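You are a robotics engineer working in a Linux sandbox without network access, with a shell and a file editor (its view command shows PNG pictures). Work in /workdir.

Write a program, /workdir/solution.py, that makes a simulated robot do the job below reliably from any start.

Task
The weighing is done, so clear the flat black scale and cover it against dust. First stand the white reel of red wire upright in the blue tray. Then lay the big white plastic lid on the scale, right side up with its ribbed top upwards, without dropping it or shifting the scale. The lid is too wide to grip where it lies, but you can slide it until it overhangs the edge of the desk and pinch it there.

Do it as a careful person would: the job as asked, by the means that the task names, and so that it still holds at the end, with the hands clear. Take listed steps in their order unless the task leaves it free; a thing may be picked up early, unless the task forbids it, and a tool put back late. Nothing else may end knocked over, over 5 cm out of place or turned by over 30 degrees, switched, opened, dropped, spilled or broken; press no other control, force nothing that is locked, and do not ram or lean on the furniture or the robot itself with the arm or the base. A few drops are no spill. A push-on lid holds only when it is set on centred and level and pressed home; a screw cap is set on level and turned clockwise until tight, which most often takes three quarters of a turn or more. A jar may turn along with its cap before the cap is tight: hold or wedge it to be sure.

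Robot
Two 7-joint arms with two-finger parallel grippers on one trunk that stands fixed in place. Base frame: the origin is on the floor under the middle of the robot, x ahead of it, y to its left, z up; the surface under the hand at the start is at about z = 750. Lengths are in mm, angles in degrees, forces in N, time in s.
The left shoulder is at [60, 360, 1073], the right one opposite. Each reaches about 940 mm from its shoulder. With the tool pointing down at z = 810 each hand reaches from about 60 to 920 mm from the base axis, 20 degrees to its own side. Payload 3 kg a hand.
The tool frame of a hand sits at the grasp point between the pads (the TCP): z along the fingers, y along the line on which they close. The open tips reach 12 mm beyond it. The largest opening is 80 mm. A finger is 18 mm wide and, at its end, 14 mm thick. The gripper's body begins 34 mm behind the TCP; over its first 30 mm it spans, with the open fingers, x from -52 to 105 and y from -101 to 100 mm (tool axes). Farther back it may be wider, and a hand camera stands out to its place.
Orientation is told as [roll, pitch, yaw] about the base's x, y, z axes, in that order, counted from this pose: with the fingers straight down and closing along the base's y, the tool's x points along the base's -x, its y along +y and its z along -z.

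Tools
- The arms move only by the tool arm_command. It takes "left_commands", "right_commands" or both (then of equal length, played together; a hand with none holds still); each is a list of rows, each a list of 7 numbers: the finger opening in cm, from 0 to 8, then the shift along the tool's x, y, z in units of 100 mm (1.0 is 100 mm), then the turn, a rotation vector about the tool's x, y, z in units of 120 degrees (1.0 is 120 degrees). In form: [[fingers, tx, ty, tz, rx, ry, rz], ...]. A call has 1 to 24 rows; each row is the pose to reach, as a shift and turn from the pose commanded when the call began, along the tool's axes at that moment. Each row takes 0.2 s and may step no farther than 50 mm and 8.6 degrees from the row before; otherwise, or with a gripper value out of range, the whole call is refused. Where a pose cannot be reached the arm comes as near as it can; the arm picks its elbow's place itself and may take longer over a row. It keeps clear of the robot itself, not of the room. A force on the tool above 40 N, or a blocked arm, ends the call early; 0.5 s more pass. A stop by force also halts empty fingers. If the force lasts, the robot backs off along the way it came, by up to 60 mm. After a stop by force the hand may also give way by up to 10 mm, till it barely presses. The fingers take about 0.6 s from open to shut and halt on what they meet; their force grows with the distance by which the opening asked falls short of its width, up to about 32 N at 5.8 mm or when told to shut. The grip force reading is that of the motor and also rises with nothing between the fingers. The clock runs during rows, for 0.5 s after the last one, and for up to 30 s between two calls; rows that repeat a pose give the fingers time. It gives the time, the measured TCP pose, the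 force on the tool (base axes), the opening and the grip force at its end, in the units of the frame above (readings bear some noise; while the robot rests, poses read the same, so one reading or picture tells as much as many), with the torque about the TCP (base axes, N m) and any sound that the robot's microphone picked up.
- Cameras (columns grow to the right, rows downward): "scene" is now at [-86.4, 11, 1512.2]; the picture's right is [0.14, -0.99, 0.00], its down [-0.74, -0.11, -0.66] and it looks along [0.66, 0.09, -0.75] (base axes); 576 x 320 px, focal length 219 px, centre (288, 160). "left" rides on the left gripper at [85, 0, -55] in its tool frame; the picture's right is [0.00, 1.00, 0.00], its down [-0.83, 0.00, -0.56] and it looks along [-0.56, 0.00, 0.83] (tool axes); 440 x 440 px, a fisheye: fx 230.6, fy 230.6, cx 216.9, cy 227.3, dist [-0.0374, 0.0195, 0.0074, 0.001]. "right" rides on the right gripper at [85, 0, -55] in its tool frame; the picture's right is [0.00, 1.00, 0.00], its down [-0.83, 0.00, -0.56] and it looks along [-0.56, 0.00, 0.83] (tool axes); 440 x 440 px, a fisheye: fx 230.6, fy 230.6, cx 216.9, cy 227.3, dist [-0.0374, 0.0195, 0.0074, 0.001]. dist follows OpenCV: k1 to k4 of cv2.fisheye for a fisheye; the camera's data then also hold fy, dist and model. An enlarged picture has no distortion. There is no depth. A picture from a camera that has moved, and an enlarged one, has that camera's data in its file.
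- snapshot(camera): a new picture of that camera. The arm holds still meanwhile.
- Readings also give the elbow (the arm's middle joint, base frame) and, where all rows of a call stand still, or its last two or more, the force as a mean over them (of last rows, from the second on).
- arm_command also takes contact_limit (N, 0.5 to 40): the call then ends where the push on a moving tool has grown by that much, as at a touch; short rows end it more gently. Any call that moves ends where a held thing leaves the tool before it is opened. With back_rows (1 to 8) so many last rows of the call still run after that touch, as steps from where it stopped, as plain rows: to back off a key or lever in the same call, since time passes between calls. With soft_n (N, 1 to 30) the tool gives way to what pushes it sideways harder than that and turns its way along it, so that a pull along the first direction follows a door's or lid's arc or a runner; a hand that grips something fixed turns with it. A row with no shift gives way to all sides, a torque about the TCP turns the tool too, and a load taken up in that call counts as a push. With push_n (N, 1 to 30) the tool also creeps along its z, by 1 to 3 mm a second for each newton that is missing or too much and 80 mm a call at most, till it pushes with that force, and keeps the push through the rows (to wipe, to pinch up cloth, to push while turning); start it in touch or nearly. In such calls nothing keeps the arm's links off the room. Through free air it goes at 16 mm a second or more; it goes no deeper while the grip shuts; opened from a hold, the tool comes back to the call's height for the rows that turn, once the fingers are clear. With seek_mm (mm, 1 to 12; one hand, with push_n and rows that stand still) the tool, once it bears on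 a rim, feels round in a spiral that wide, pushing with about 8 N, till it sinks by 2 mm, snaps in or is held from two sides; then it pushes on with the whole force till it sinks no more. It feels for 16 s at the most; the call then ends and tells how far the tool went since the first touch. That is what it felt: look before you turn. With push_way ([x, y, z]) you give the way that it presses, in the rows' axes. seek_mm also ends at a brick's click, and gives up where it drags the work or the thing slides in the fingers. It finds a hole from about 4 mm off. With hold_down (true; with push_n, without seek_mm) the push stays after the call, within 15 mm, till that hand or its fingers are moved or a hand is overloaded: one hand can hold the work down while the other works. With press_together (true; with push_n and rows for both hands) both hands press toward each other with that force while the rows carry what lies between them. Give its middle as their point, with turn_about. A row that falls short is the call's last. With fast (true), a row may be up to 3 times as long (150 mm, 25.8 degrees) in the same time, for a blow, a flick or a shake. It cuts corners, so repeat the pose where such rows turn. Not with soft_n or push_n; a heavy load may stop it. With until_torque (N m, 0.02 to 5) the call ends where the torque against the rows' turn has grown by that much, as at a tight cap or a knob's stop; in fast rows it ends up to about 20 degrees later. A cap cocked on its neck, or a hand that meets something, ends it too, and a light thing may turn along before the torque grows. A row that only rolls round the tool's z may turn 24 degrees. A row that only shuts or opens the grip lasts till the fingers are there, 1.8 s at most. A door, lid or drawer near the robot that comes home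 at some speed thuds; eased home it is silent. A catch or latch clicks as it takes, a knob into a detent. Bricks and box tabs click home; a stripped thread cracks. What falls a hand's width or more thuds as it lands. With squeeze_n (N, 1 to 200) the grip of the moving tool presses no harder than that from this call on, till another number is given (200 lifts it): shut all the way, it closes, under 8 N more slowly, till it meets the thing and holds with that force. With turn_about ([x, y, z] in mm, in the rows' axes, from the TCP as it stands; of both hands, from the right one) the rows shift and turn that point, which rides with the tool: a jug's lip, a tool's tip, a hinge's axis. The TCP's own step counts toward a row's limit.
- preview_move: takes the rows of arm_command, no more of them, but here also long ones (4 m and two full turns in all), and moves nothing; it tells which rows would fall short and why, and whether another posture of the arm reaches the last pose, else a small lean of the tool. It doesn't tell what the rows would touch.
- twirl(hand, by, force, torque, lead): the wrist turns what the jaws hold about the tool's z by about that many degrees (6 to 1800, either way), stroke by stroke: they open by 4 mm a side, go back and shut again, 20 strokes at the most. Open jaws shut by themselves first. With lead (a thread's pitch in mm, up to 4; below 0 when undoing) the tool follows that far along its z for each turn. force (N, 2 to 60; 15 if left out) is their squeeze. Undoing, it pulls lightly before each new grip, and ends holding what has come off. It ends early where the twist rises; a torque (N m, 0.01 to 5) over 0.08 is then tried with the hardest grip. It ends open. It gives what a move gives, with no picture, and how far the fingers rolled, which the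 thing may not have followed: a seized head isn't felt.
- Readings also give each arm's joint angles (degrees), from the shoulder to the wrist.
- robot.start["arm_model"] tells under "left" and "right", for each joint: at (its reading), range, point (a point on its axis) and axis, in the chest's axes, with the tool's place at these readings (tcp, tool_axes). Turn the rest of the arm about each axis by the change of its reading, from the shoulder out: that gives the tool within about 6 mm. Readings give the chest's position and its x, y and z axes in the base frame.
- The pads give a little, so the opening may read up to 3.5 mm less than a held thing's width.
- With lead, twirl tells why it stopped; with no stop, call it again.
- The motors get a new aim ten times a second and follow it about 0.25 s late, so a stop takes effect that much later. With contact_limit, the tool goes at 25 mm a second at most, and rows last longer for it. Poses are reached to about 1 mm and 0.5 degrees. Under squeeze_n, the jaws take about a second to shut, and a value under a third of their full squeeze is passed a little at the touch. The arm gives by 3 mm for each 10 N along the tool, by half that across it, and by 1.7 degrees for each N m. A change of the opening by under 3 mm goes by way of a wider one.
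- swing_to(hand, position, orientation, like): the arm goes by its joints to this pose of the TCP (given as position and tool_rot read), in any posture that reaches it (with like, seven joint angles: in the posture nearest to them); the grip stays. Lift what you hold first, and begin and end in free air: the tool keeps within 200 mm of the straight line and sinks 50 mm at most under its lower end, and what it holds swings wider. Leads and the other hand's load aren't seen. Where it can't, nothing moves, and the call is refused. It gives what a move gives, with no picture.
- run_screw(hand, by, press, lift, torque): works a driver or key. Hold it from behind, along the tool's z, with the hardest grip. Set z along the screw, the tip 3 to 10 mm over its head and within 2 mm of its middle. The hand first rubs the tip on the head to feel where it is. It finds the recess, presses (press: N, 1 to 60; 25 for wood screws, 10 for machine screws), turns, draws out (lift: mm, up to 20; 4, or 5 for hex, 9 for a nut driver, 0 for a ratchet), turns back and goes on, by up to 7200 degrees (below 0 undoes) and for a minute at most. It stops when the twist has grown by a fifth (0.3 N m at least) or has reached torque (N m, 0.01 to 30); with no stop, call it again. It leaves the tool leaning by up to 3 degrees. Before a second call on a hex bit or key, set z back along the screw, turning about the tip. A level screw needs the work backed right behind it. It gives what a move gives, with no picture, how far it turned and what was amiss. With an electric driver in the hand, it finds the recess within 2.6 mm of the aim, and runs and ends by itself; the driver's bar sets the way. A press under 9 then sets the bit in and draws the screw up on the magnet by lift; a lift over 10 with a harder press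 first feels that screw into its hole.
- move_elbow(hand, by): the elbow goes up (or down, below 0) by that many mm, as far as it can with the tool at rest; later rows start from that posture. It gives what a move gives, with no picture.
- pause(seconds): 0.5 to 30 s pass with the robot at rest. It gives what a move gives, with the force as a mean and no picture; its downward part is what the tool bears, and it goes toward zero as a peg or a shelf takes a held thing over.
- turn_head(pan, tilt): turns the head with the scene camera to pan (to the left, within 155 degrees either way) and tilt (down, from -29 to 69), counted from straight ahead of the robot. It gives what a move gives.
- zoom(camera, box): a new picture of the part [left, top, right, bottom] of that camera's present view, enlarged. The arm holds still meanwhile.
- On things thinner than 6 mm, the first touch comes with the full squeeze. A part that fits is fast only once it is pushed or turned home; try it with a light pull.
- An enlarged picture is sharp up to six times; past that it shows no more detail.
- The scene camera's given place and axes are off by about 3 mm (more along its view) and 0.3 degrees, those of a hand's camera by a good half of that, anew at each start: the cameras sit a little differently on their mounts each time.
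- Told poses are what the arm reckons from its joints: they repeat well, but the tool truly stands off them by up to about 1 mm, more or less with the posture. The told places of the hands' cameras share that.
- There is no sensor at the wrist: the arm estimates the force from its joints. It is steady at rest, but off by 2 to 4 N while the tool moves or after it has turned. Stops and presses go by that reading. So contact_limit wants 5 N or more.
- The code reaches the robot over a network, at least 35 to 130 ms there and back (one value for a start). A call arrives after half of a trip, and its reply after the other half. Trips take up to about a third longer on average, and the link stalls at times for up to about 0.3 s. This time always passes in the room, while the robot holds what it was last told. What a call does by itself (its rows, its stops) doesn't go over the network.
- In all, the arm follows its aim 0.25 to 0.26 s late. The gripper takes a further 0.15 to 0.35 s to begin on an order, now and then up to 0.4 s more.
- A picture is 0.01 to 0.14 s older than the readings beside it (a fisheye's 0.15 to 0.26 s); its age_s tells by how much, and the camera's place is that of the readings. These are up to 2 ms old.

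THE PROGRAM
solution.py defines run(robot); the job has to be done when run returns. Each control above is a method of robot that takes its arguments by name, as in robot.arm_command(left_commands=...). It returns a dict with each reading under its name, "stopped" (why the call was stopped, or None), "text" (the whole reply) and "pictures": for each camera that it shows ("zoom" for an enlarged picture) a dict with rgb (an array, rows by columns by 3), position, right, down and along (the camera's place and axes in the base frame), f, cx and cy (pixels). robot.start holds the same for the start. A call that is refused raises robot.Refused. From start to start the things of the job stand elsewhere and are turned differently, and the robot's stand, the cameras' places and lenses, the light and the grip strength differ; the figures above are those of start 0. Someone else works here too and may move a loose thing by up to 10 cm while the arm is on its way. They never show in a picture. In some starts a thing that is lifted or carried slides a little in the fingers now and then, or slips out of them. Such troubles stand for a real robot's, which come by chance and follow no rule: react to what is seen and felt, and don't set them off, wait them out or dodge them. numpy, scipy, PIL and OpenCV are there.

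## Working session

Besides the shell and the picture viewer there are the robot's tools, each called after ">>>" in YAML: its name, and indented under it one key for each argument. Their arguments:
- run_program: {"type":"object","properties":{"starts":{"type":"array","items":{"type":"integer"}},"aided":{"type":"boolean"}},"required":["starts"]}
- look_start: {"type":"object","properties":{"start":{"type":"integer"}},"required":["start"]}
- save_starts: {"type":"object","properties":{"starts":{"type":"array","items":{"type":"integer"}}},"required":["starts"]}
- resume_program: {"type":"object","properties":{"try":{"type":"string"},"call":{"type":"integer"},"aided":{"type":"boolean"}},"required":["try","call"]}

Start 0 reads:
time: 0.0
left_position: [499.5, 255.4, 1042.5]
left_tool_rot: [0.1, 0.0, -0.2]
left_wrist_force: [0.0, 0.0, 0.0]
left_torque: [0.0, 0.0, 0.0]
left_width: 80.0
left_gripper_force: 0.0
left_joint angles: [7.2, -14.6, 6.0, 139.1, 1.8, 55.4, 11.8]
left_elbow: [59.0, 351.0, 1399.0]
right_position: [618.6, -321.1, 1001.8]
right_tool_rot: [0.0, 0.0, -0.1]
right_wrist_force: [0.0, 0.0, 0.0]
right_torque: [0.0, 0.0, 0.0]
right_width: 80.0
right_gripper_force: 0.0
right_joint angles: [4.6, 6.5, -0.6, 121.1, 0.1, 52.4, 4.0]
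right_elbow: [177.0, -352.2, 1377.9]
chest position: [0.0, -0.0, 1072.9]
chest axes: [[1.0, -0.0002, 0.0], [0.0002, 1.0, 0.0], [0.0, 0.0, 1.0]]
head pan, tilt: [8.1, 48.4]
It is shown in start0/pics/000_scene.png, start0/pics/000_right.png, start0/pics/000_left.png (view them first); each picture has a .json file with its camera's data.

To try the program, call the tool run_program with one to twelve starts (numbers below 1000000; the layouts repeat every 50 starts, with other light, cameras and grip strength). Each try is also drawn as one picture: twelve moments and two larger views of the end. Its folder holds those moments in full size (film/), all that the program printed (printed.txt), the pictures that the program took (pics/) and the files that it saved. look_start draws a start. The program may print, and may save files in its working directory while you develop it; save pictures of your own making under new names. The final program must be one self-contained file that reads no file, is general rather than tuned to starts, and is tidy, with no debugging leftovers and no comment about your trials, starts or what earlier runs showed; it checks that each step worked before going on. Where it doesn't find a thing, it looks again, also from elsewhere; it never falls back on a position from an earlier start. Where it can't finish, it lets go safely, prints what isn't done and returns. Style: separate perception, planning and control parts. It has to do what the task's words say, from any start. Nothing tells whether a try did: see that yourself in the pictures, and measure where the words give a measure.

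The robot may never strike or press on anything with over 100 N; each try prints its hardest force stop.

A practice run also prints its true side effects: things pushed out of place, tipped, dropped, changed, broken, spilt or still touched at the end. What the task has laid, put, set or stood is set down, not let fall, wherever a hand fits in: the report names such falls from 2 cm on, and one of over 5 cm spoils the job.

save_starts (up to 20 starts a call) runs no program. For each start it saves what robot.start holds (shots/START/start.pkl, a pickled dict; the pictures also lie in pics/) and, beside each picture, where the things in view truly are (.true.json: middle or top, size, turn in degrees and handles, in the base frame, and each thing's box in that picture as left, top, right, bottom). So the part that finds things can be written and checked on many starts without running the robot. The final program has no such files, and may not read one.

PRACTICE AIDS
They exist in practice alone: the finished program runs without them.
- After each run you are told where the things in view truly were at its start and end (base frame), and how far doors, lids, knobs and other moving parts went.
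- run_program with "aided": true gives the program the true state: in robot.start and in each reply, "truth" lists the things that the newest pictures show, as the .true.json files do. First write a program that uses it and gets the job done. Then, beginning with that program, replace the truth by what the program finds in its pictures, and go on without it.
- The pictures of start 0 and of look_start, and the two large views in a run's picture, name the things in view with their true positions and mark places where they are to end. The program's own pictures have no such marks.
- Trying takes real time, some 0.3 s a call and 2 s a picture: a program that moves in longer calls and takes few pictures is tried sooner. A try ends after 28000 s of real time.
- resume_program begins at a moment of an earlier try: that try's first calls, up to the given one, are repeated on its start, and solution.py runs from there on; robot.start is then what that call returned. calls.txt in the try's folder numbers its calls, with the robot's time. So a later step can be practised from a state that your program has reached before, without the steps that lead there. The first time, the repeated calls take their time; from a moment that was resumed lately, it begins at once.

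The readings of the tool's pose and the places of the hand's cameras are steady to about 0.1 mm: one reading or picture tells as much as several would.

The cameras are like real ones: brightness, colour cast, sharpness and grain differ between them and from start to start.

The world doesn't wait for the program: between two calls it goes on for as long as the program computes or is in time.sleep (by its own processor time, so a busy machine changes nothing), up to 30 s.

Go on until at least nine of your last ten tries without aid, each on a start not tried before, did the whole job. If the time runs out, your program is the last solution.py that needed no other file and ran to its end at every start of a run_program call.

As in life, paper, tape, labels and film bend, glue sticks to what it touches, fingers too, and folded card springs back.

```bash
cd /workdir; ls -laR . | head -50; cat start0/pics/*.json; nproc; free -g; python3 -V; pip list 2>/dev/null
```

```text
.:
total 16
drwxr-xr-x  4 agent agent 4096 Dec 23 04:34 .
drwxr-xr-x 22 root  root  4096 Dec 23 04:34 ..
drwxr-xr-x  2 agent agent 4096 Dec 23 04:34 pics
drwxr-xr-x  3 agent agent 4096 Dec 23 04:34 start0

./pics:
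total 8
drwxr-xr-x 2 agent agent 4096 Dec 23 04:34 .
drwxr-xr-x 4 agent agent 4096 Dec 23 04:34 ..

./start0:
total 12
drwxr-xr-x 3 agent agent 4096 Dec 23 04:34 .
drwxr-xr-x 4 agent agent 4096 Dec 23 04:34 ..
drwxr-xr-x 2 agent agent 4096 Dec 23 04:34 pics

./start0/pics:
total 792
drwxr-xr-x 2 agent agent   4096 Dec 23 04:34 .
drwxr-xr-x 3 agent agent   4096 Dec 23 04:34 ..
-rw-r--r-- 1 agent agent    269 Jan  1  1970 000_left.json
-rw-r--r-- 1 agent agent 259227 Jan  1  1970 000_left.png
-rw-r--r-- 1 agent agent    267 Jan  1  1970 000_right.json
-rw-r--r-- 1 agent agent 235254 Jan  1  1970 000_right.png
-rw-r--r-- 1 agent agent    194 Jan  1  1970 000_scene.json
-rw-r--r-- 1 agent agent 290069 Jan  1  1970 000_scene.png
{"position": [414.2, 254.9, 1098.3], "right": [0.0028, 1.0, 0.0009], "down": [0.8262, -0.0028, 0.5635], "along": [0.5635, -0.0008, -0.8262], "f": 230.6, "cx": 216.9, "cy": 227.3, "fy": 230.6, "dist": [-0.0374, 0.0195, 0.0074, 0.001], "model": "fisheye", "age_s": 0.187}{"position": [533.4, -319.8, 1056.7], "right": [0.0002, 1.0, -0.0004], "down": [0.8262, 0.0, 0.5633], "along": [0.5633, -0.0005, -0.8262], "f": 230.6, "cx": 216.9, "cy": 227.3, "fy": 230.6, "dist": [-0.0374, 0.0195, 0.0074, 0.001], "model": "fisheye", "age_s": 0.229}{"position": [-86.4, 11.0, 1512.2], "right": [0.1405, -0.9901, 0.0], "down": [-0.7408, -0.1051, -0.6634], "along": [0.6568, 0.0932, -0.7483], "f": 219.2, "cx": 288.0, "cy": 160.0, "age_s": 0.04}2
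               total        used        free      shared  buff/cache   available
Mem:               3           0           3           0           0           3
Swap:              0           0           0
Python 3.13.15
```

View /workdir/start0/pics/000_scene.png

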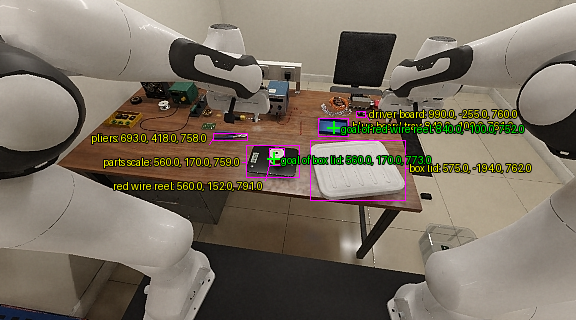

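View /workdir/start0/pics/000_right.png

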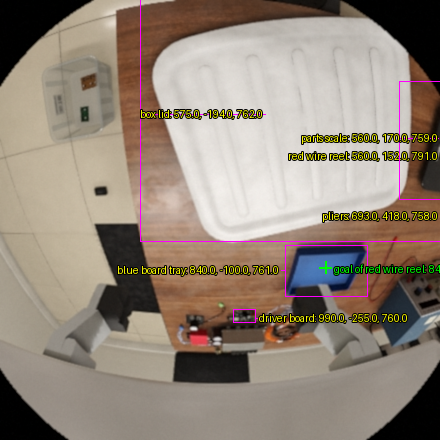

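View /workdir/start0/pics/000_left.png

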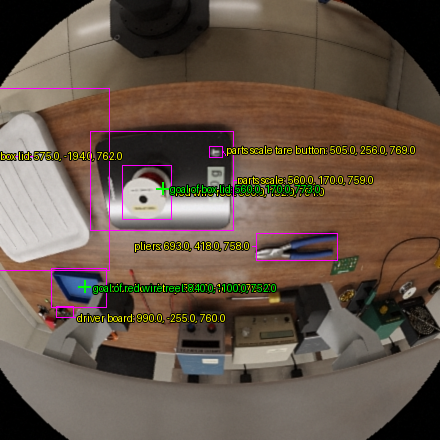

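>>> save_starts:
  starts: [0,1,2,3,4,5,6,7,8,9,10,11,12,13,14,15,16,17,18,19]

```text
shots/0: start.pkl, pics/000_scene.true.json, pics/000_right.true.json, pics/000_left.true.json
shots/1: start.pkl, pics/000_scene.true.json, pics/000_right.true.json, pics/000_left.true.json
shots/2: start.pkl, pics/000_scene.true.json, pics/000_right.true.json, pics/000_left.true.json
shots/3: start.pkl, pics/000_scene.true.json, pics/000_right.true.json, pics/000_left.true.json
shots/4: start.pkl, pics/000_scene.true.json, pics/000_right.true.json, pics/000_left.true.json
shots/5: start.pkl, pics/000_scene.true.json, pics/000_right.true.json, pics/000_left.true.json
shots/6: start.pkl, pics/000_scene.true.json, pics/000_right.true.json, pics/000_left.true.json
shots/7: start.pkl, pics/000_scene.true.json, pics/000_right.true.json, pics/000_left.true.json
shots/8: start.pkl, pics/000_scene.true.json, pics/000_right.true.json, pics/000_left.true.json
shots/9: start.pkl, pics/000_scene.true.json, pics/000_right.true.json, pics/000_left.true.json
shots/10: start.pkl, pics/000_scene.true.json, pics/000_right.true.json, pics/000_left.true.json
shots/11: start.pkl, pics/000_scene.true.json, pics/000_right.true.json, pics/000_left.true.json
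shots/12: start.pkl, pics/000_scene.true.json, pics/000_right.true.json, pics/000_left.true.json
shots/13: start.pkl, pics/000_scene.true.json, pics/000_right.true.json, pics/000_left.true.json
shots/14: start.pkl, pics/000_scene.true.json, pics/000_right.true.json, pics/000_left.true.json
shots/15: start.pkl, pics/000_scene.true.json, pics/000_right.true.json, pics/000_left.true.json
shots/16: start.pkl, pics/000_scene.true.json, pics/000_right.true.json, pics/000_left.true.json
shots/17: start.pkl, pics/000_scene.true.json, pics/000_right.true.json, pics/000_left.true.json
shots/18: start.pkl, pics/000_scene.true.json, pics/000_right.true.json, pics/000_left.true.json
shots/19: start.pkl, pics/000_scene.true.json, pics/000_right.true.json, pics/000_left.true.json
```

>>> look_start:
  start: 1

```text
time: 0.0
left_position: [528.5, 251.8, 1022.9]
left_tool_rot: [0.0, 0.0, -0.1]
left_wrist_force: [0.0, 0.0, 0.0]
left_torque: [0.0, 0.0, 0.0]
left_width: 80.0
left_gripper_force: 0.0
left_joint angles: [7.0, -8.1, 5.9, 135.4, 1.0, 52.6, 12.2]
left_elbow: [95.9, 346.8, 1397.0]
right_position: [612.7, -184.6, 1031.3]
right_tool_rot: [0.0, 0.0, -0.1]
right_wrist_force: [0.0, 0.0, 0.0]
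right_torque: [0.0, 0.0, 0.0]
right_width: 80.0
right_gripper_force: 0.0
right_joint angles: [12.8, 7.7, 5.0, 114.8, -0.8, 57.6, 18.3]
right_elbow: [178.9, -326.1, 1374.9]
chest position: [0.0, 0.1, 1073.0]
chest axes: [[1.0, -0.0002, 0.0], [0.0002, 1.0, 0.0], [0.0, 0.0, 1.0]]
head pan, tilt: [-7.0, 54.2]
pictures: runs/002_start1/pics/000_scene.png, runs/002_start1/pics/000_right.png, runs/002_start1/pics/000_left.png
```

>>> save_starts:
  starts: [20,21,22,23,24,25,26,27,28,29]

```text
shots/20: start.pkl, pics/000_scene.true.json, pics/000_right.true.json, pics/000_left.true.json
shots/21: start.pkl, pics/000_scene.true.json, pics/000_right.true.json, pics/000_left.true.json
shots/22: start.pkl, pics/000_scene.true.json, pics/000_right.true.json, pics/000_left.true.json
shots/23: start.pkl, pics/000_scene.true.json, pics/000_right.true.json, pics/000_left.true.json
shots/24: start.pkl, pics/000_scene.true.json, pics/000_right.true.json, pics/000_left.true.json
shots/25: start.pkl, pics/000_scene.true.json, pics/000_right.true.json, pics/000_left.true.json
shots/26: start.pkl, pics/000_scene.true.json, pics/000_right.true.json, pics/000_left.true.json
shots/27: start.pkl, pics/000_scene.true.json, pics/000_right.true.json, pics/000_left.true.json
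shots/28: start.pkl, pics/000_scene.true.json, pics/000_right.true.json, pics/000_left.true.json
shots/29: start.pkl, pics/000_scene.true.json, pics/000_right.true.json, pics/000_left.true.json
```

```bash
cd /workdir; cat shots/0/pics/000_scene.true.json; echo; cat shots/0/pics/000_left.true.json; echo; python3 -c "
import pickle
d=pickle.load(open('shots/0/start.pkl','rb'))
for k,v in d.items():
    if k=='pictures':
        for c,p in v.items(): print(c,{a:(b.shape if a=='rgb' else b) for a,b in p.items()})
    else: print(k,repr(v))
"; python3 -c "
import cv2,scipy,numpy,PIL;print(cv2.__version__,scipy.__version__,numpy.__version__,PIL.__version__)
import matplotlib"
```

```text
{"time_s": 0.0, "things": [{"name": "red wire reel", "centre": [560.0, 152.0, 791.0], "size": [66.0, 66.0, 46.0], "yaw": -90.0, "tilt": 0, "foot_top_z": [768.0, 814.0], "box": [269, 148, 284, 165]}, {"name": "blue board tray", "top": [840.0, -100.0, 752.0], "size": [140.0, 100.0], "yaw": -90.0}, {"name": "box lid", "centre": [575.0, -194.0, 762.0], "size": [360.0, 300.0, 24.0], "yaw": 105.0, "tilt": 0, "foot_top_z": [750.0, 773.0], "box": [310, 140, 405, 200]}, {"name": "parts scale", "centre": [560.0, 170.0, 759.0], "size": [170.0, 220.0, 18.0], "yaw": 180.0, "tilt": 0, "foot_top_z": [750.0, 768.0], "box": [246, 145, 299, 177]}, {"name": "parts scale tare button", "centre": [505.0, 256.0, 769.0], "handles": [[505.0, 256.0, 771.0]], "moves": "slides", "axis": [0.0, 0.0, -1.0], "now": -0.0, "shut_open": [0.0, 2.0]}, {"name": "pliers", "centre": [693.0, 418.0, 758.0], "size": [173.0, 40.0, 16.0], "yaw": -84.0, "tilt": 1, "foot_top_z": [748.0, 767.0], "handles": [[696.0, 459.0, 757.0]], "box": [213, 133, 247, 140]}, {"name": "blue board tray", "centre": [840.0, -100.0, 761.0], "size": [150.0,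 110.0, 22.0], "yaw": -90.0, "tilt": 0, "foot_top_z": [750.0, 772.0], "box": [318, 118, 348, 136]}, {"name": "driver board", "centre": [990.0, -255.0, 760.0], "size": [49.0, 48.0, 21.0], "yaw": 91.0, "tilt": 0, "foot_top_z": [750.0, 771.0], "box": [356, 111, 365, 117]}]}
{"time_s": 0.0, "things": [{"name": "red wire reel", "centre": [560.0, 152.0, 791.0], "size": [66.0, 66.0, 46.0], "yaw": -90.0, "tilt": 0, "foot_top_z": [768.0, 814.0], "box": [122, 165, 171, 219]}, {"name": "blue board tray", "top": [840.0, -100.0, 752.0], "size": [140.0, 100.0], "yaw": -90.0}, {"name": "box lid", "centre": [575.0, -194.0, 762.0], "size": [360.0, 300.0, 24.0], "yaw": 105.0, "tilt": 0, "foot_top_z": [750.0, 773.0], "box": [-42, 88, 109, 270]}, {"name": "parts scale", "centre": [560.0, 170.0, 759.0], "size": [170.0, 220.0, 18.0], "yaw": 180.0, "tilt": 0, "foot_top_z": [750.0, 768.0], "box": [90, 131, 233, 230]}, {"name": "parts scale tare button", "centre": [505.0, 256.0, 769.0], "handles": [[505.0, 256.0, 771.0]], "moves": "slides", "axis": [0.0, 0.0, -1.0], "now": -0.0, "shut_open": [0.0, 2.0], "box": [209, 146, 222, 157]}, {"name": "pliers", "centre": [693.0, 418.0, 758.0], "size": [173.0, 40.0, 16.0], "yaw": -84.0, "tilt": 1, "foot_top_z": [748.0, 767.0], "handles": [[696.0, 459.0, 757.0]], "box": [256, 233, 337, 260]}, {"name": "blue board tray", "centre": [840.0, -100.0, 761.0], "size": [150.0, 110.0, 22.0], "yaw": -90.0, "tilt": 0, "foot_top_z": [750.0, 772.0], "box": [51, 268, 106, 307]}, {"name": "driver board", "centre": [990.0, -255.0, 760.0], "size": [49.0, 48.0, 21.0], "yaw": 91.0, "tilt": 0, "foot_top_z": [750.0, 771.0], "box": [56, 306, 73, 317]}]}
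stopped None
text 'time: 0.0\nleft_position: [499.5, 255.4, 1042.5]\nleft_tool_rot: [0.1, 0.0, -0.2]\nleft_wrist_force: [0.0, 0.0, 0.0]\nleft_torque: [0.0, 0.0, 0.0]\nleft_width: 80.0\nleft_gripper_force: 0.0\nleft_joint angles: [7.2, -14.6, 6.0, 139.1, 1.8, 55.4, 11.8]\nleft_elbow: [59.0, 351.0, 1399.0]\nright_position: [618.6, -321.1, 1001.8]\nright_tool_rot: [0.0, 0.0, -0.1]\nright_wrist_force: [0.0, 0.0, 0.0]\nright_torque: [0.0, 0.0, 0.0]\nright_width: 80.0\nright_gripper_force: 0.0\nright_joint angles: [4.6, 6.5, -0.6, 121.1, 0.1, 52.4, 4.0]\nright_elbow: [177.0, -352.2, 1377.9]\nchest position: [0.0, -0.0, 1072.9]\nchest axes: [[1.0, -0.0002, 0.0], [0.0002, 1.0, 0.0], [0.0, 0.0, 1.0]]\nhead pan, tilt: [8.1, 48.4]'
time 0.0
left_position [499.5, 255.4, 1042.5]
left_tool_rot [0.1, 0.0, -0.2]
left_wrist_force [0.0, 0.0, 0.0]
left_torque [0.0, 0.0, 0.0]
left_width 80.0
left_gripper_force 0.0
left_joint angles [7.2, -14.6, 6.0, 139.1, 1.8, 55.4, 11.8]
left_elbow [59.0, 351.0, 1399.0]
right_position [618.6, -321.1, 1001.8]
right_tool_rot [0.0, 0.0, -0.1]
right_wrist_force [0.0, 0.0, 0.0]
right_torque [0.0, 0.0, 0.0]
right_width 80.0
right_gripper_force 0.0
right_joint angles [4.6, 6.5, -0.6, 121.1, 0.1, 52.4, 4.0]
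right_elbow [177.0, -352.2, 1377.9]
chest position [0.0, -0.0, 1072.9]
chest axes [[1.0, -0.0002, 0.0], [0.0002, 1.0, 0.0], [0.0, 0.0, 1.0]]
head pan, tilt [8.1, 48.4]
scene {'position': array([ -86.4,   11. , 1512.2]), 'right': array([ 0.1405, -0.9901,  0.    ]), 'down': array([-0.7408, -0.1051, -0.6634]), 'along': array([ 0.6568,  0.0932, -0.7483]), 'f': 219.2, 'cx': 288.0, 'cy': 160.0, 'age_s': 0.04, 'rgb': (320, 576, 3)}
right {'position': array([ 533.4, -319.8, 1056.7]), 'right': array([ 2.e-04,  1.e+00, -4.e-04]), 'down': array([0.8262, 0.    , 0.5633]), 'along': array([ 5.633e-01, -5.000e-04, -8.262e-01]), 'f': 230.6, 'cx': 216.9, 'cy': 227.3, 'fy': 230.6, 'dist': array([-0.0374,  0.0195,  0.0074,  0.001 ]), 'model': 'fisheye', 'age_s': 0.229, 'rgb': (440, 440, 3)}
left {'position': array([ 414.2,  254.9, 1098.3]), 'right': array([2.8e-03, 1.0e+00, 9.0e-04]), 'down': array([ 0.8262, -0.0028,  0.5635]), 'along': array([ 5.635e-01, -8.000e-04, -8.262e-01]), 'f': 230.6, 'cx': 216.9, 'cy': 227.3, 'fy': 230.6, 'dist': array([-0.0374,  0.0195,  0.0074,  0.001 ]), 'model': 'fisheye', 'age_s': 0.187, 'rgb': (440, 440, 3)}
arm_model {'left': {'at': [7.19, -14.6, 6.0, 139.1, 1.78, 55.44, 11.79], 'range': [[-164.0, 164.0], [-99.0, 99.0], [-164.0, 164.0], [6.0, 174.0], [-164.0, 164.0], [-33.0, 179.0], [-209.0, 119.0]], 'point': [[60.0, 360.0, 0.0], [60.0, 360.0, 0.0], [-19.0, 370.0, 305.8], [58.7, 351.5, 326.5], [413.2, 273.7, 176.5], [413.2, 273.7, 176.5], [499.3, 255.5, 69.5]], 'axis': [[0.0, 0.0, -1.0], [0.1252, 0.9921, 0.0], [0.25, -0.0315, -0.9677], [0.2249, 0.974, 0.0264], [-0.8056, 0.1706, 0.5674], [0.2078, 0.9782, 0.0008], [0.0001, -0.0009, 1.0]], 'slides': [False, False, False, False, False, False, False], 'tcp': [499.3, 255.6, -30.5], 'tool_axes': [[-1.0, 0.0035, 0.0001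], [0.0035, 1.0, 0.0009], [-0.0001, 0.0009, -1.0]]}, 'right': {'at': [4.56, 6.47, -0.57, 121.12, 0.08, 52.41, 3.98], 'range': [[-164.0, 164.0], [-99.0, 99.0], [-164.0, 164.0], [6.0, 174.0], [-164.0, 164.0], [-33.0, 179.0], [-209.0, 119.0]], 'point': [[60.0, -360.0, 0.0], [60.0, -360.0, 0.0], [95.5, -357.2, 314.0], [177.3, -351.5, 304.7], [531.0, -327.0, 135.8], [531.0, -327.0, 135.8], [618.8, -320.9, 28.8]], 'axis': [[0.0, 0.0, 1.0], [-0.0796, 0.9968, 0.0], [0.1124, 0.009, 0.9936], [-0.0696, 0.9976, -0.0011], [0.7904, 0.0545, -0.6101], [-0.0687, 0.9976, 0.0], [-0.0002, 0.0, -1.0]], 'slides': [False, False, False, False, False, False, False], 'tcp': [618.8, -320.9, -71.2], 'tool_axes': [[-1.0, 0.0007, 0.0002], [0.0007, 1.0, 0.0], [-0.0002, 0.0, -1.0]]}}
4.12.0 1.16.1 2.3.5 12.3.0Traceback (most recent call last):
  File "<string>", line 3, in <module>
    import matplotlib
ModuleNotFoundError: No module named 'matplotlib'
```

```bash
cd /workdir; mkdir -p dev; cat > dev/summ.py <<'E'
import json,pickle,sys,glob,os
for s in sorted(int(x) for x in os.listdir('shots')):
    T={}
    for c in ['scene','left','right']:
        for t in json.load(open(f'shots/{s}/pics/000_{c}.true.json'))['things']:
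            if 'centre' in t: T[t['name']]=t
    d=pickle.load(open(f'shots/{s}/start.pkl','rb'))
    o=f'{s:2d} '
    for n in ['red wire reel','parts scale','box lid','blue board tray']:
        t=T.get(n)
        o+=f"{n.split()[-1]} {[int(x) for x in t['centre']]} {int(t['yaw']):4d} " if t else f'{n} None '
    print(o, [ (n,[int(x) for x in t['centre'][:2]]) for n,t in T.items() if n not in ['red wire reel','parts scale','box lid','blue board tray','parts scale tare button']], [T[n]['size'] for n in ['red wire reel','parts scale','box lid','blue board tray'] if n in T] if s<4 else '')
E
python3 dev/summ.py
python3 -c "
import cv2,numpy as np
ims=[cv2.imread(f'shots/{s}/pics/000_scene.png') for s in range(12)]
cv2.imwrite('dev/m.png',np.vstack([np.hstack(ims[i*3:i*3+3]) for i in range(4)]))
"
```

```text
 0 reel [560, 152, 791]  -90 scale [560, 170, 759]  180 lid [575, -194, 762]  105 tray [840, -100, 761]  -90  [('pliers', [693, 418]), ('driver board', [990, -255])] [[66.0, 66.0, 46.0], [170.0, 220.0, 18.0], [360.0, 300.0, 24.0], [150.0, 110.0, 22.0]]
 1 reel [510, 202, 791]  -90 scale [510, 220, 759]  180 lid [486, -180, 762]   76 tray [790, -50, 761]  -90  [('pliers', [643, 468]), ('bench supply voltage knob', [846, 246]), ('bench supply current limit knob', [846, 295]), ('cross screwdriver', [795, 430]), ('black supply lead', [837, 172]), ('kit tester function knob', [871, 379]), ('red supply lead', [844, 166]), ('driver board', [940, -205]), ('number 4 gate lead', [923, -60]), ('number 2 gate lead', [933, -59])] [[66.0, 66.0, 46.0], [170.0, 220.0, 18.0], [360.0, 300.0, 24.0], [150.0, 110.0, 22.0]]
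 2 reel [560, 202, 791]  -90 scale [560, 220, 759]  180 lid [570, -186, 762]   94 blue board tray None  [('pliers', [693, 468]), ('bench supply voltage knob', [896, 246]), ('bench supply current limit knob', [896, 295])] [[66.0, 66.0, 46.0], [170.0, 220.0, 18.0], [360.0, 300.0, 24.0]]
 3 reel [610, 202, 791]  -90 scale [610, 220, 759]  180 lid [607, -246, 762]  -86 blue board tray None  [('pliers', [743, 468]), ('bench supply current limit knob', [946, 295]), ('bench supply voltage knob', [946, 246])] [[66.0, 66.0, 46.0], [170.0, 220.0, 18.0], [360.0, 300.0, 24.0]]
 4 reel [510, 152, 791]  -90 scale [510, 170, 759] -180 lid [479, -161, 762] -101 tray [790, -100, 761]  -90  [('supply lead plug', [720, 65]), ('bench supply voltage knob', [846, 196]), ('bench supply current limit knob', [846, 245]), ('pliers', [643, 418]), ('number 4 gate lead', [923, -110]), ('number 2 gate lead', [933, -109]), ('driver board', [940, -255]), ('kit tester function knob', [871, 329]), ('number 3 gate lead', [938, -104]), ('black supply lead', [837, 122])] 
 5 reel [560, 252, 791]  -90 scale [560, 270, 759] -180 lid [539, -115, 762]   73 tray [840, 0, 761]  -90  [('pliers', [693, 518]), ('driver board', [990, -155]), ('number 4 gate lead', [973, -10]), ('number 2 gate lead', [983, -9]), ('number 3 gate lead', [988, -4])] 
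 6 reel [510, 202, 791]  -90 scale [510, 220, 759]  180 lid [501, -249, 762] -102 tray [790, -50, 761]  -90  [('driver board', [940, -205]), ('number 4 gate lead', [923, -60]), ('bench supply voltage knob', [846, 246]), ('number 2 gate lead', [933, -59]), ('pliers', [643, 468]), ('number 3 gate lead', [938, -54]), ('bench supply current limit knob', [846, 295])] 
 7 reel [610, 202, 791]  -90 scale [610, 220, 759]  180 lid [627, -238, 762]    5 blue board tray None  [('pliers', [743, 468])] 
 8 reel [510, 152, 791]  -90 scale [510, 170, 759]  180 lid [477, -207, 762]  179 tray [790, -100, 761]  -90  [('pliers', [643, 418]), ('bench supply voltage knob', [846, 196]), ('bench supply current limit knob', [846, 245]), ('cross screwdriver', [795, 380]), ('kit tester function knob', [871, 329]), ('black supply lead', [837, 122])] 
 9 reel [610, 252, 791]  -90 scale [610, 270, 759]  180 lid [611, -119, 762]   95 tray [890, 0, 761]  -90  [] 
10 reel [560, 202, 791]  -90 scale [560, 220, 759]  180 lid [559, -188, 762] -114 tray [840, -50, 761]  -90  [('pliers', [693, 468])] 
11 reel [560, 202, 791]  -90 scale [560, 220, 759]  180 lid [592, -119, 762] -100 tray [840, -50, 761]  -90  [('bench supply voltage knob', [896, 246]), ('bench supply current limit knob', [896, 295]), ('pliers', [693, 468]), ('kit tester function knob', [921, 379]), ('driver board', [990, -205])] 
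12 reel [510, 252, 791]  -90 scale [510, 270, 759] -180 lid [521, -71, 762]   92 blue board tray None  [('pliers', [643, 518]), ('bench supply voltage knob', [846, 296]), ('bench supply current limit knob', [846, 345]), ('cross screwdriver', [795, 480]), ('black supply lead', [837, 222]), ('kit tester function knob', [871, 429]), ('red supply lead', [844, 216]), ('bench supply', [922, 320])] 
13 reel [610, 202, 791]  -90 scale [610, 220, 759]  180 lid [615, -122, 762] -171 tray [890, -50, 761]  -90  [('pliers', [743, 468]), ('bench supply voltage knob', [946, 246]), ('bench supply current limit knob', [946, 295]), ('cross screwdriver', [895, 430]), ('black supply lead', [937, 172])] 
14 reel [560, 202, 791]  -90 scale [560, 220, 759]  180 lid [608, -233, 762]   94 tray [840, -50, 761]  -90  [('pliers', [693, 468]), ('bench supply voltage knob', [896, 246]), ('bench supply current limit knob', [896, 295])] 
15 reel [560, 202, 791]  -90 scale [560, 220, 759]  180 lid [559, -203, 762]  170 tray [840, -50, 761]  -90  [] 
16 reel [560, 152, 791]  -90 scale [560, 170, 759]  180 lid [599, -279, 762]  -82 tray [840, -100, 761]  -90  [('pliers', [693, 418]), ('bench supply current limit knob', [896, 245]), ('cross screwdriver', [845, 380]), ('bench supply voltage knob', [896, 196]), ('kit tester function knob', [921, 329]), ('practice board', [760, 560])] 
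17 reel [560, 202, 791]  -90 scale [560, 220, 759]  180 lid [541, -163, 762]  101 tray [840, -50, 761]  -90  [('pliers', [693, 468]), ('bench supply voltage knob', [896, 246]), ('bench supply current limit knob', [896, 295]), ('black supply lead', [887, 172]), ('cross screwdriver', [845, 430]), ('kit tester function knob', [921, 379]), ('red supply lead', [894, 166]), ('bench supply', [973, 270]), ('driver board', [990, -205]), ('number 4 gate lead', [973, -60])] 
18 reel [510, 152, 791]  -90 scale [510, 170, 759] -180 lid [493, -300, 762]   84 tray [790, -100, 761]  -90  [('bench supply voltage knob', [846, 196]), ('bench supply current limit knob', [846, 245]), ('kit tester function knob', [871, 329]), ('pliers', [643, 418]), ('cross screwdriver', [795, 380]), ('black supply lead', [837, 122]), ('bench supply', [922, 220]), ('red supply lead', [844, 116]), ('kit tester', [940, 380])] 
19 reel [510, 252, 791]  -90 scale [510, 270, 759] -180 lid [552, -202, 762]  -91 tray [790, 0, 761]  -90  [('pliers', [643, 518]), ('bench supply voltage knob', [846, 296]), ('bench supply current limit knob', [846, 345]), ('black supply lead', [837, 222]), ('red supply lead', [844, 216])] 
20 reel [510, 202, 791]  -90 scale [510, 220, 759]  180 lid [516, -120, 762]   93 tray [790, -50, 761]  -90  [('pliers', [643, 468])] 
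21 reel [560, 202, 791]  -90 scale [560, 220, 759]  180 lid [559, -217, 762]  -99 tray [840, -50, 761]  -90  [('pliers', [693, 468])] 
22 reel [560, 152, 791]  -90 scale [560, 170, 759]  180 lid [508, -289, 761]   89 tray [840, -100, 761]  -90  [('pliers', [693, 418]), ('bench supply current limit knob', [896, 245]), ('bench supply voltage knob', [896, 196]), ('cross screwdriver', [845, 380]), ('kit tester function knob', [921, 329]), ('black supply lead', [887, 122]), ('red supply lead', [894, 116])] 
23 reel [510, 202, 791]  -90 scale [510, 220, 759]  180 lid [478, -247, 762]  -83 tray [790, -50, 761]  -90  [('pliers', [643, 468]), ('bench supply voltage knob', [846, 246]), ('bench supply current limit knob', [846, 295]), ('black supply lead', [837, 172]), ('red supply lead', [844, 166]), ('cross screwdriver', [795, 430]), ('kit tester function knob', [871, 379])] 
24 reel [560, 202, 791]  -90 scale [560, 220, 759]  180 lid [569, -112, 762]  101 tray [840, -50, 761]  -90  [('pliers', [693, 468]), ('bench supply current limit knob', [896, 295]), ('cross screwdriver', [845, 430]), ('bench supply voltage knob', [896, 246]), ('kit tester function knob', [921, 379]), ('practice board', [760, 610]), ('black supply lead', [887, 172]), ('red supply lead', [894, 166]), ('bench supply', [973, 270])] 
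25 reel [610, 202, 791]  -90 scale [610, 220, 759] -180 lid [600, -96, 762]   86 tray [890, -50, 761]  -90  [('pliers', [743, 468])] 
26 reel [610, 202, 791]  -90 scale [610, 220, 759]  180 lid [610, -139, 762]  -73 tray [890, -50, 761]  -90  [] 
27 reel [560, 252, 791]  -90 scale [560, 270, 759]  180 lid [600, -197, 762]  -93 tray [840, 0, 761]  -90  [('pliers', [693, 518]), ('driver board', [990, -155]), ('bench supply voltage knob', [896, 296]), ('bench supply current limit knob', [896, 345])] 
28 reel [610, 202, 791]  -90 scale [610, 220, 759]  180 lid [593, -218, 762]  104 blue board tray None  [('pliers', [743, 468])] 
29 reel [610, 252, 791]  -90 scale [610, 270, 759]  180 lid [615, -101, 762]   -3 blue board tray None  [('pliers', [743, 518])] 
```

View /workdir/dev/m.png

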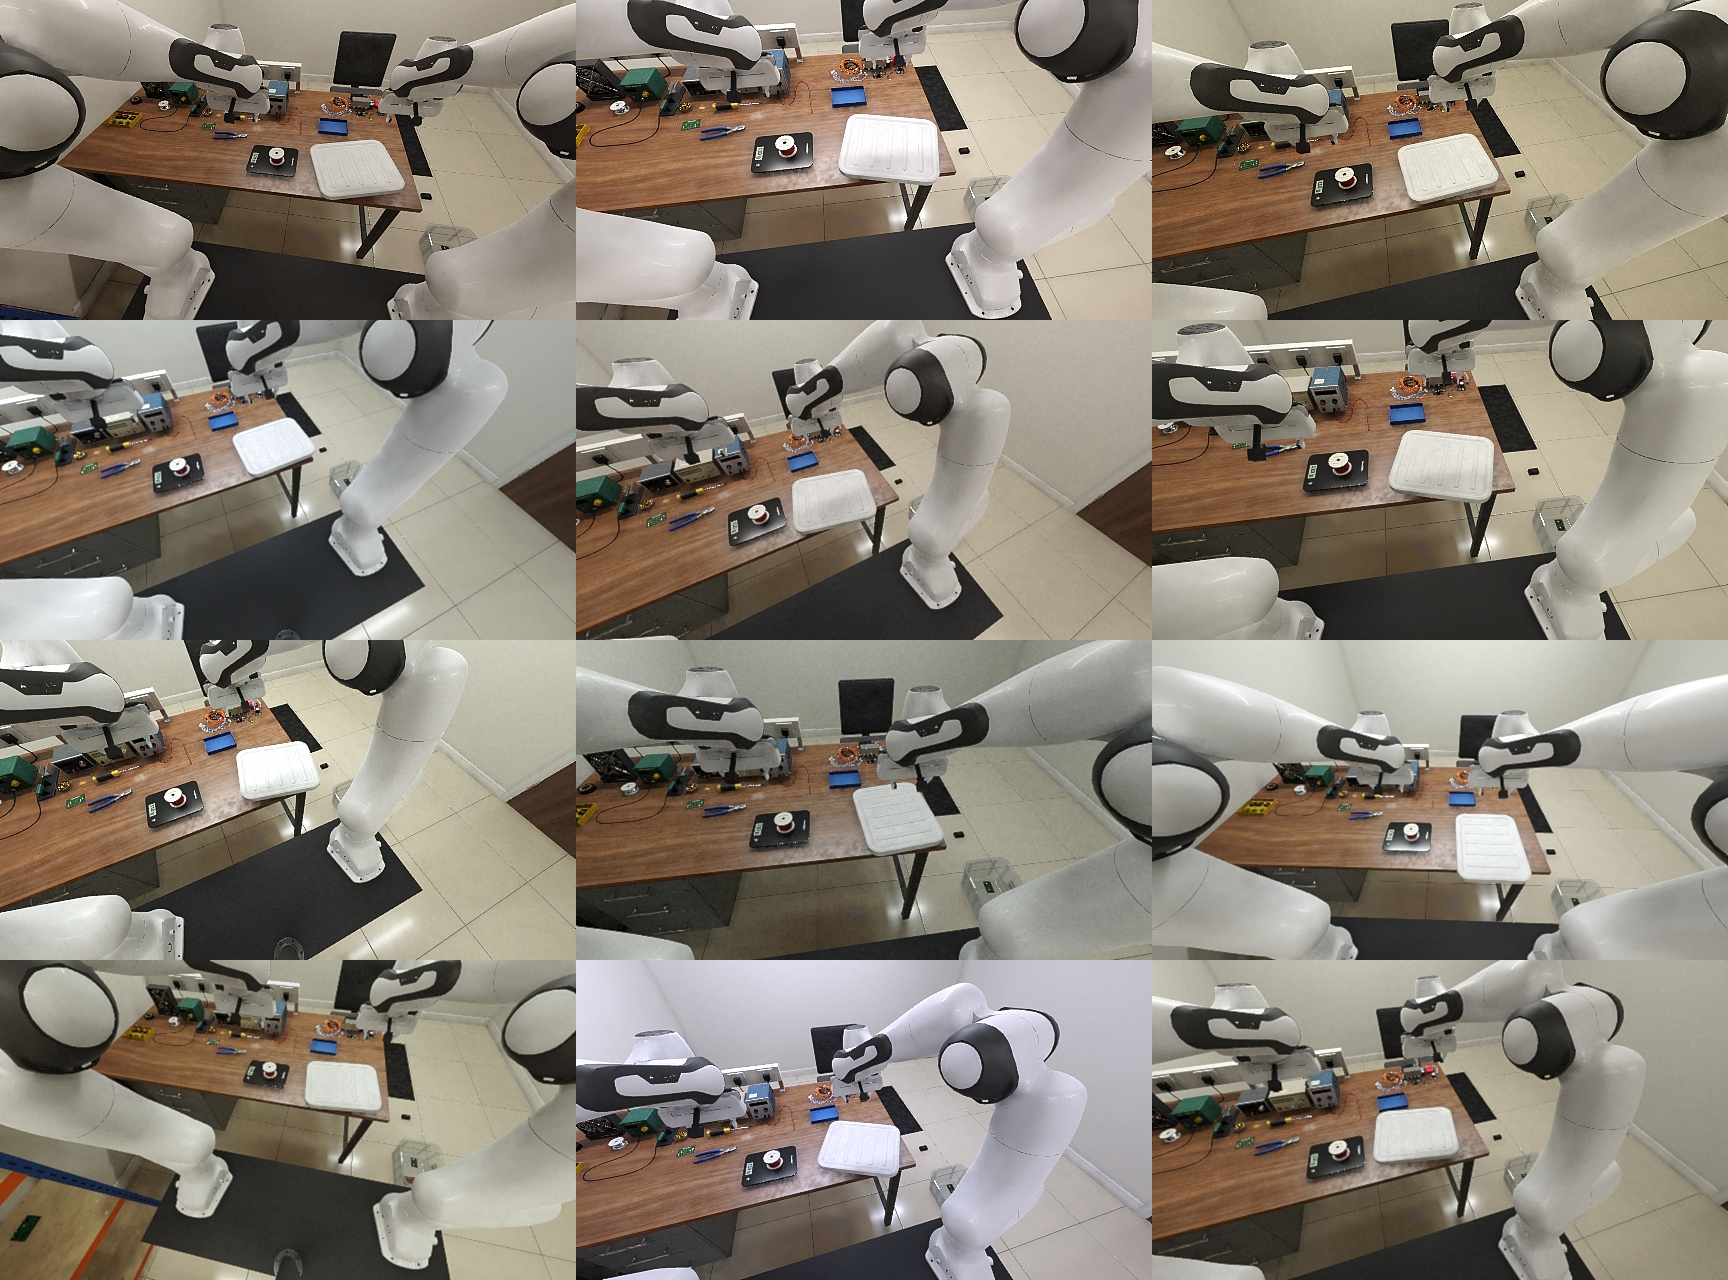

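```bash
cd /workdir; cat > dev/geo.py <<'E'
import numpy as np, cv2, json, pickle
def project(pic,P):
    P=np.asarray(P,float); d=P-np.asarray(pic['position'])
    x=d@np.asarray(pic['right']); y=d@np.asarray(pic['down']); z=d@np.asarray(pic['along'])
    if pic.get('model')=='fisheye':
        r=np.hypot(x,y)+1e-9; th=np.arctan2(r,z); k=pic['dist']
        td=th*(1+k[0]*th**2+k[1]*th**4+k[2]*th**6+k[3]*th**8)
        return np.stack([pic['f']*td*x/r+pic['cx'],pic.get('fy',pic['f'])*td*y/r+pic['cy']],-1)
    z=np.maximum(z,1e-3)
    return np.stack([pic['f']*x/z+pic['cx'],pic.get('fy',pic['f'])*y/z+pic['cy']],-1)
def ortho(pic,z,x0,x1,y0,y1,res=1.0):
    xs=np.arange(x1,x0,-res); ys=np.arange(y1,y0,-res)
    X,Y=np.meshgrid(xs,ys,indexing='ij')
    uv=project(pic,np.stack([X,Y,np.full_like(X,z)],-1)).astype(np.float32)
    return cv2.remap(pic['rgb'],uv[...,0]-0.5,uv[...,1]-0.5,cv2.INTER_CUBIC)
def load(path):
    p=json.load(open(path.replace('.png','.json')))
    p['rgb']=cv2.imread(path)[...,::-1].copy()
    return p
def grid(im,x0,x1,y0,y1,res,step=50):
    im=im.copy()
    for x in range(int(np.ceil(x0/step))*step,int(x1),step):
        r=int((x1-x)/res); cv2.line(im,(0,r),(12,r),(255,255,0),1); cv2.putText(im,str(x),(14,r+4),0,0.35,(255,255,0),1)
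    for y in range(int(np.ceil(y0/step))*step,int(y1),step):
        c=int((y1-y)/res); cv2.line(im,(c,0),(c,12),(255,255,0),1); cv2.putText(im,str(y),(c-12,24),0,0.35,(255,255,0),1)
    return im
E
python3 -c "
import sys; sys.path.insert(0,'dev')
from geo import *
d=pickle.load(open('shots/0/start.pkl','rb'))
B=(300,1100,-550,600)
ims=[grid(ortho(d['pictures'][c],750,*B,1.25),*B,1.25) for c in ['scene','left','right']]
ims.append(cv2.resize(d['pictures']['left']['rgb'],(ims[0].shape[1],ims[0].shape[0])))
cv2.imwrite('dev/m.png',np.vstack([np.hstack(ims[:2]),np.hstack(ims[2:])])[...,::-1])
"
```

```text
(no output)
```

View /workdir/dev/m.png

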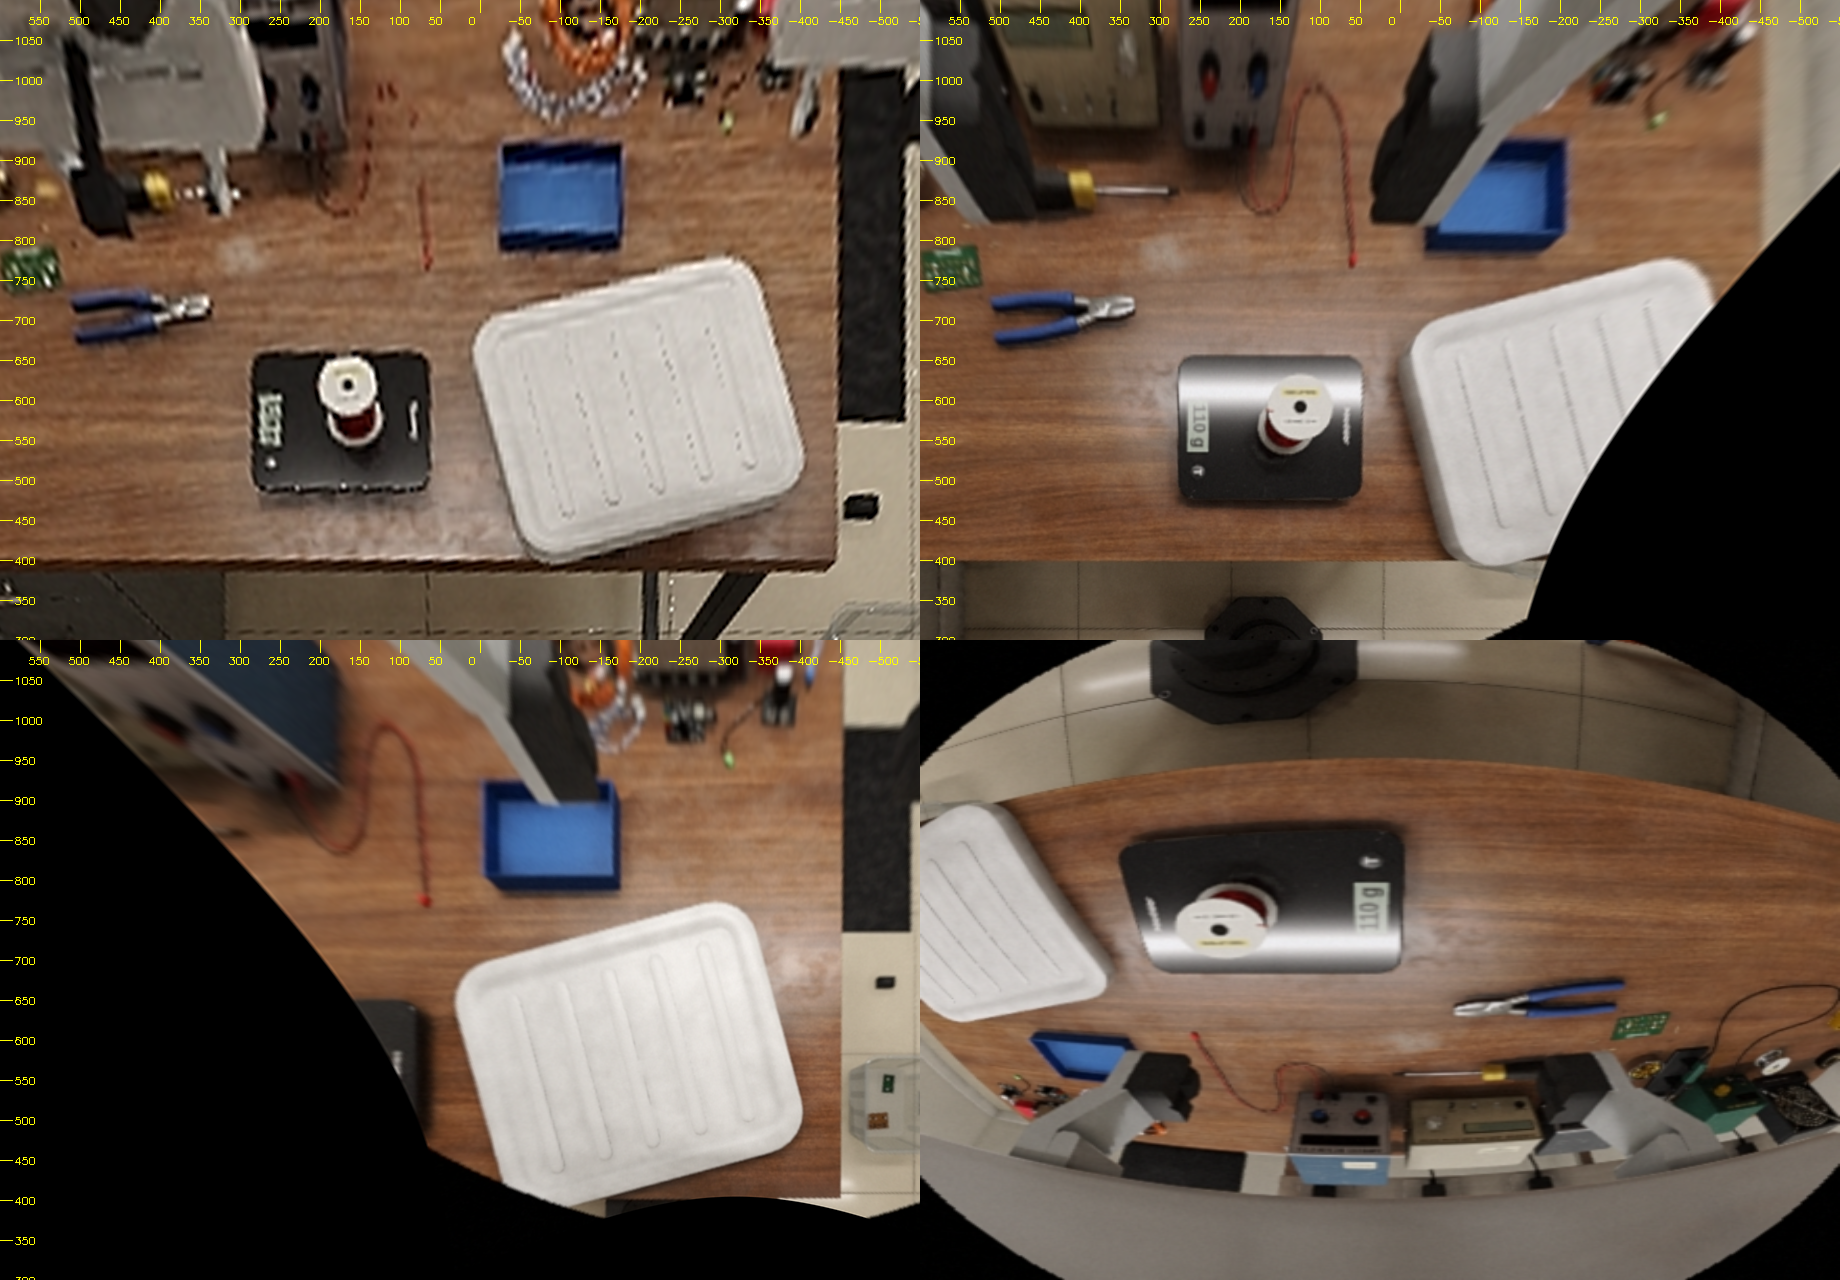

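```bash
cd /workdir; cat > dev/base.py <<'E'
import numpy as np, cv2, time, pickle
from scipy.spatial.transform import Rotation as Rot, Slerp
R0=np.diag([-1.,1,-1])
def rot_of(rpy): return Rot.from_euler('xyz',rpy,degrees=True).as_matrix()@R0
def rpy_of(R): return Rot.from_matrix(R@R0).as_euler('xyz',degrees=True)
class Bot:
    def __init__(s,robot):
        s.r=robot; s.last=robot.start; s.grip={h:robot.start[h+'_width'] for h in('left','right')}
        s.truth={}
        s.note(robot.start)
    def note(s,rep):
        if 'left_position' in rep: s.last=rep
        tr=rep.get('truth')
        if tr:
            if isinstance(tr,dict): tr=tr.get('things',[])
            for t in tr:
                if 'centre' in t: s.truth[t['name']]=t
        return rep
    def pose(s,h): return np.array(s.last[h+'_position'],float),rot_of(s.last[h+'_tool_rot'])
    def show(s,h,tag=''):
        L=s.last; print(tag,h,'t',L['time'],L[h+'_position'],L[h+'_tool_rot'],'F',L[h+'_wrist_force'],'T',L[h+'_torque'],'w',L[h+'_width'],L[h+'_gripper_force'],'q',L[h+'_joint angles'],'stop',L['stopped'])
    def move(s,h,p=None,R=None,grip=None,step=40,turn=7,hold=0,**kw):
        p0,Ra=s.pose(h)
        p=p0 if p is None else np.array(p,float); R=Ra if R is None else R
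        if grip is not None: s.grip[h]=grip
        rv=Rot.from_matrix(Ra.T@R).as_rotvec()
        n=max(1,int(np.ceil(max(np.linalg.norm(p-p0)/step,np.degrees(np.linalg.norm(rv))/turn))))
        poses=[(p0+(p-p0)*i/n,Ra@Rot.from_rotvec(rv*i/n).as_matrix()) for i in range(1,n+1)]
        poses+=[poses[-1]]*hold
        pb,Rb=p0,Ra
        for k in range(0,len(poses),24):
            rows=[[s.grip[h]/10,*(Rb.T@(q-pb)/100),*(np.degrees(Rot.from_matrix(Rb.T@Q).as_rotvec())/120)] for q,Q in poses[k:k+24]]
            rep=s.note(s.r.arm_command(**{h+'_commands':[[float(v) for v in r] for r in rows]},**kw))
            pb,Rb=poses[k:k+24][-1]
            if rep['stopped']: break
        return rep
E
cat dev/base.py > solution.py; cat >> solution.py <<'E'
def run(robot):
    b=Bot(robot)
    print(robot.start.get('truth'))
    r=robot.zoom(camera='scene',box=[300,130,420,210]); print(r.keys(), r['text'], r['pictures']['zoom']['rgb'].shape)
    r=robot.zoom(camera='scene',box=[240,135,310,185])
    r=b.note(robot.turn_head(pan=0,tilt=69)); print(r['text'],r['pictures'].keys())
    r=b.move('right',[480,-250,900],rot_of([0,0,0])); print(r['text'],r['pictures'].keys())
    r=robot.zoom(camera='right',box=[120,0,320,200]); print(r['text'], r['pictures']['zoom']['rgb'].shape)
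    r=b.move('right',[480,-380,900],rot_of([0,0,90])); b.show('right')
    r=b.move('right',[480,-440,860],rot_of([0,-50,90])); b.show('right')
    r=robot.zoom(camera='right',box=[120,60,320,260])
    r=b.move('right',[480,-480,800],rot_of([0,-60,90])); b.show('right')
    r=robot.zoom(camera='right',box=[120,60,320,260])
    r=robot.snapshot(camera='scene')
E
```

```text
(no output)
```

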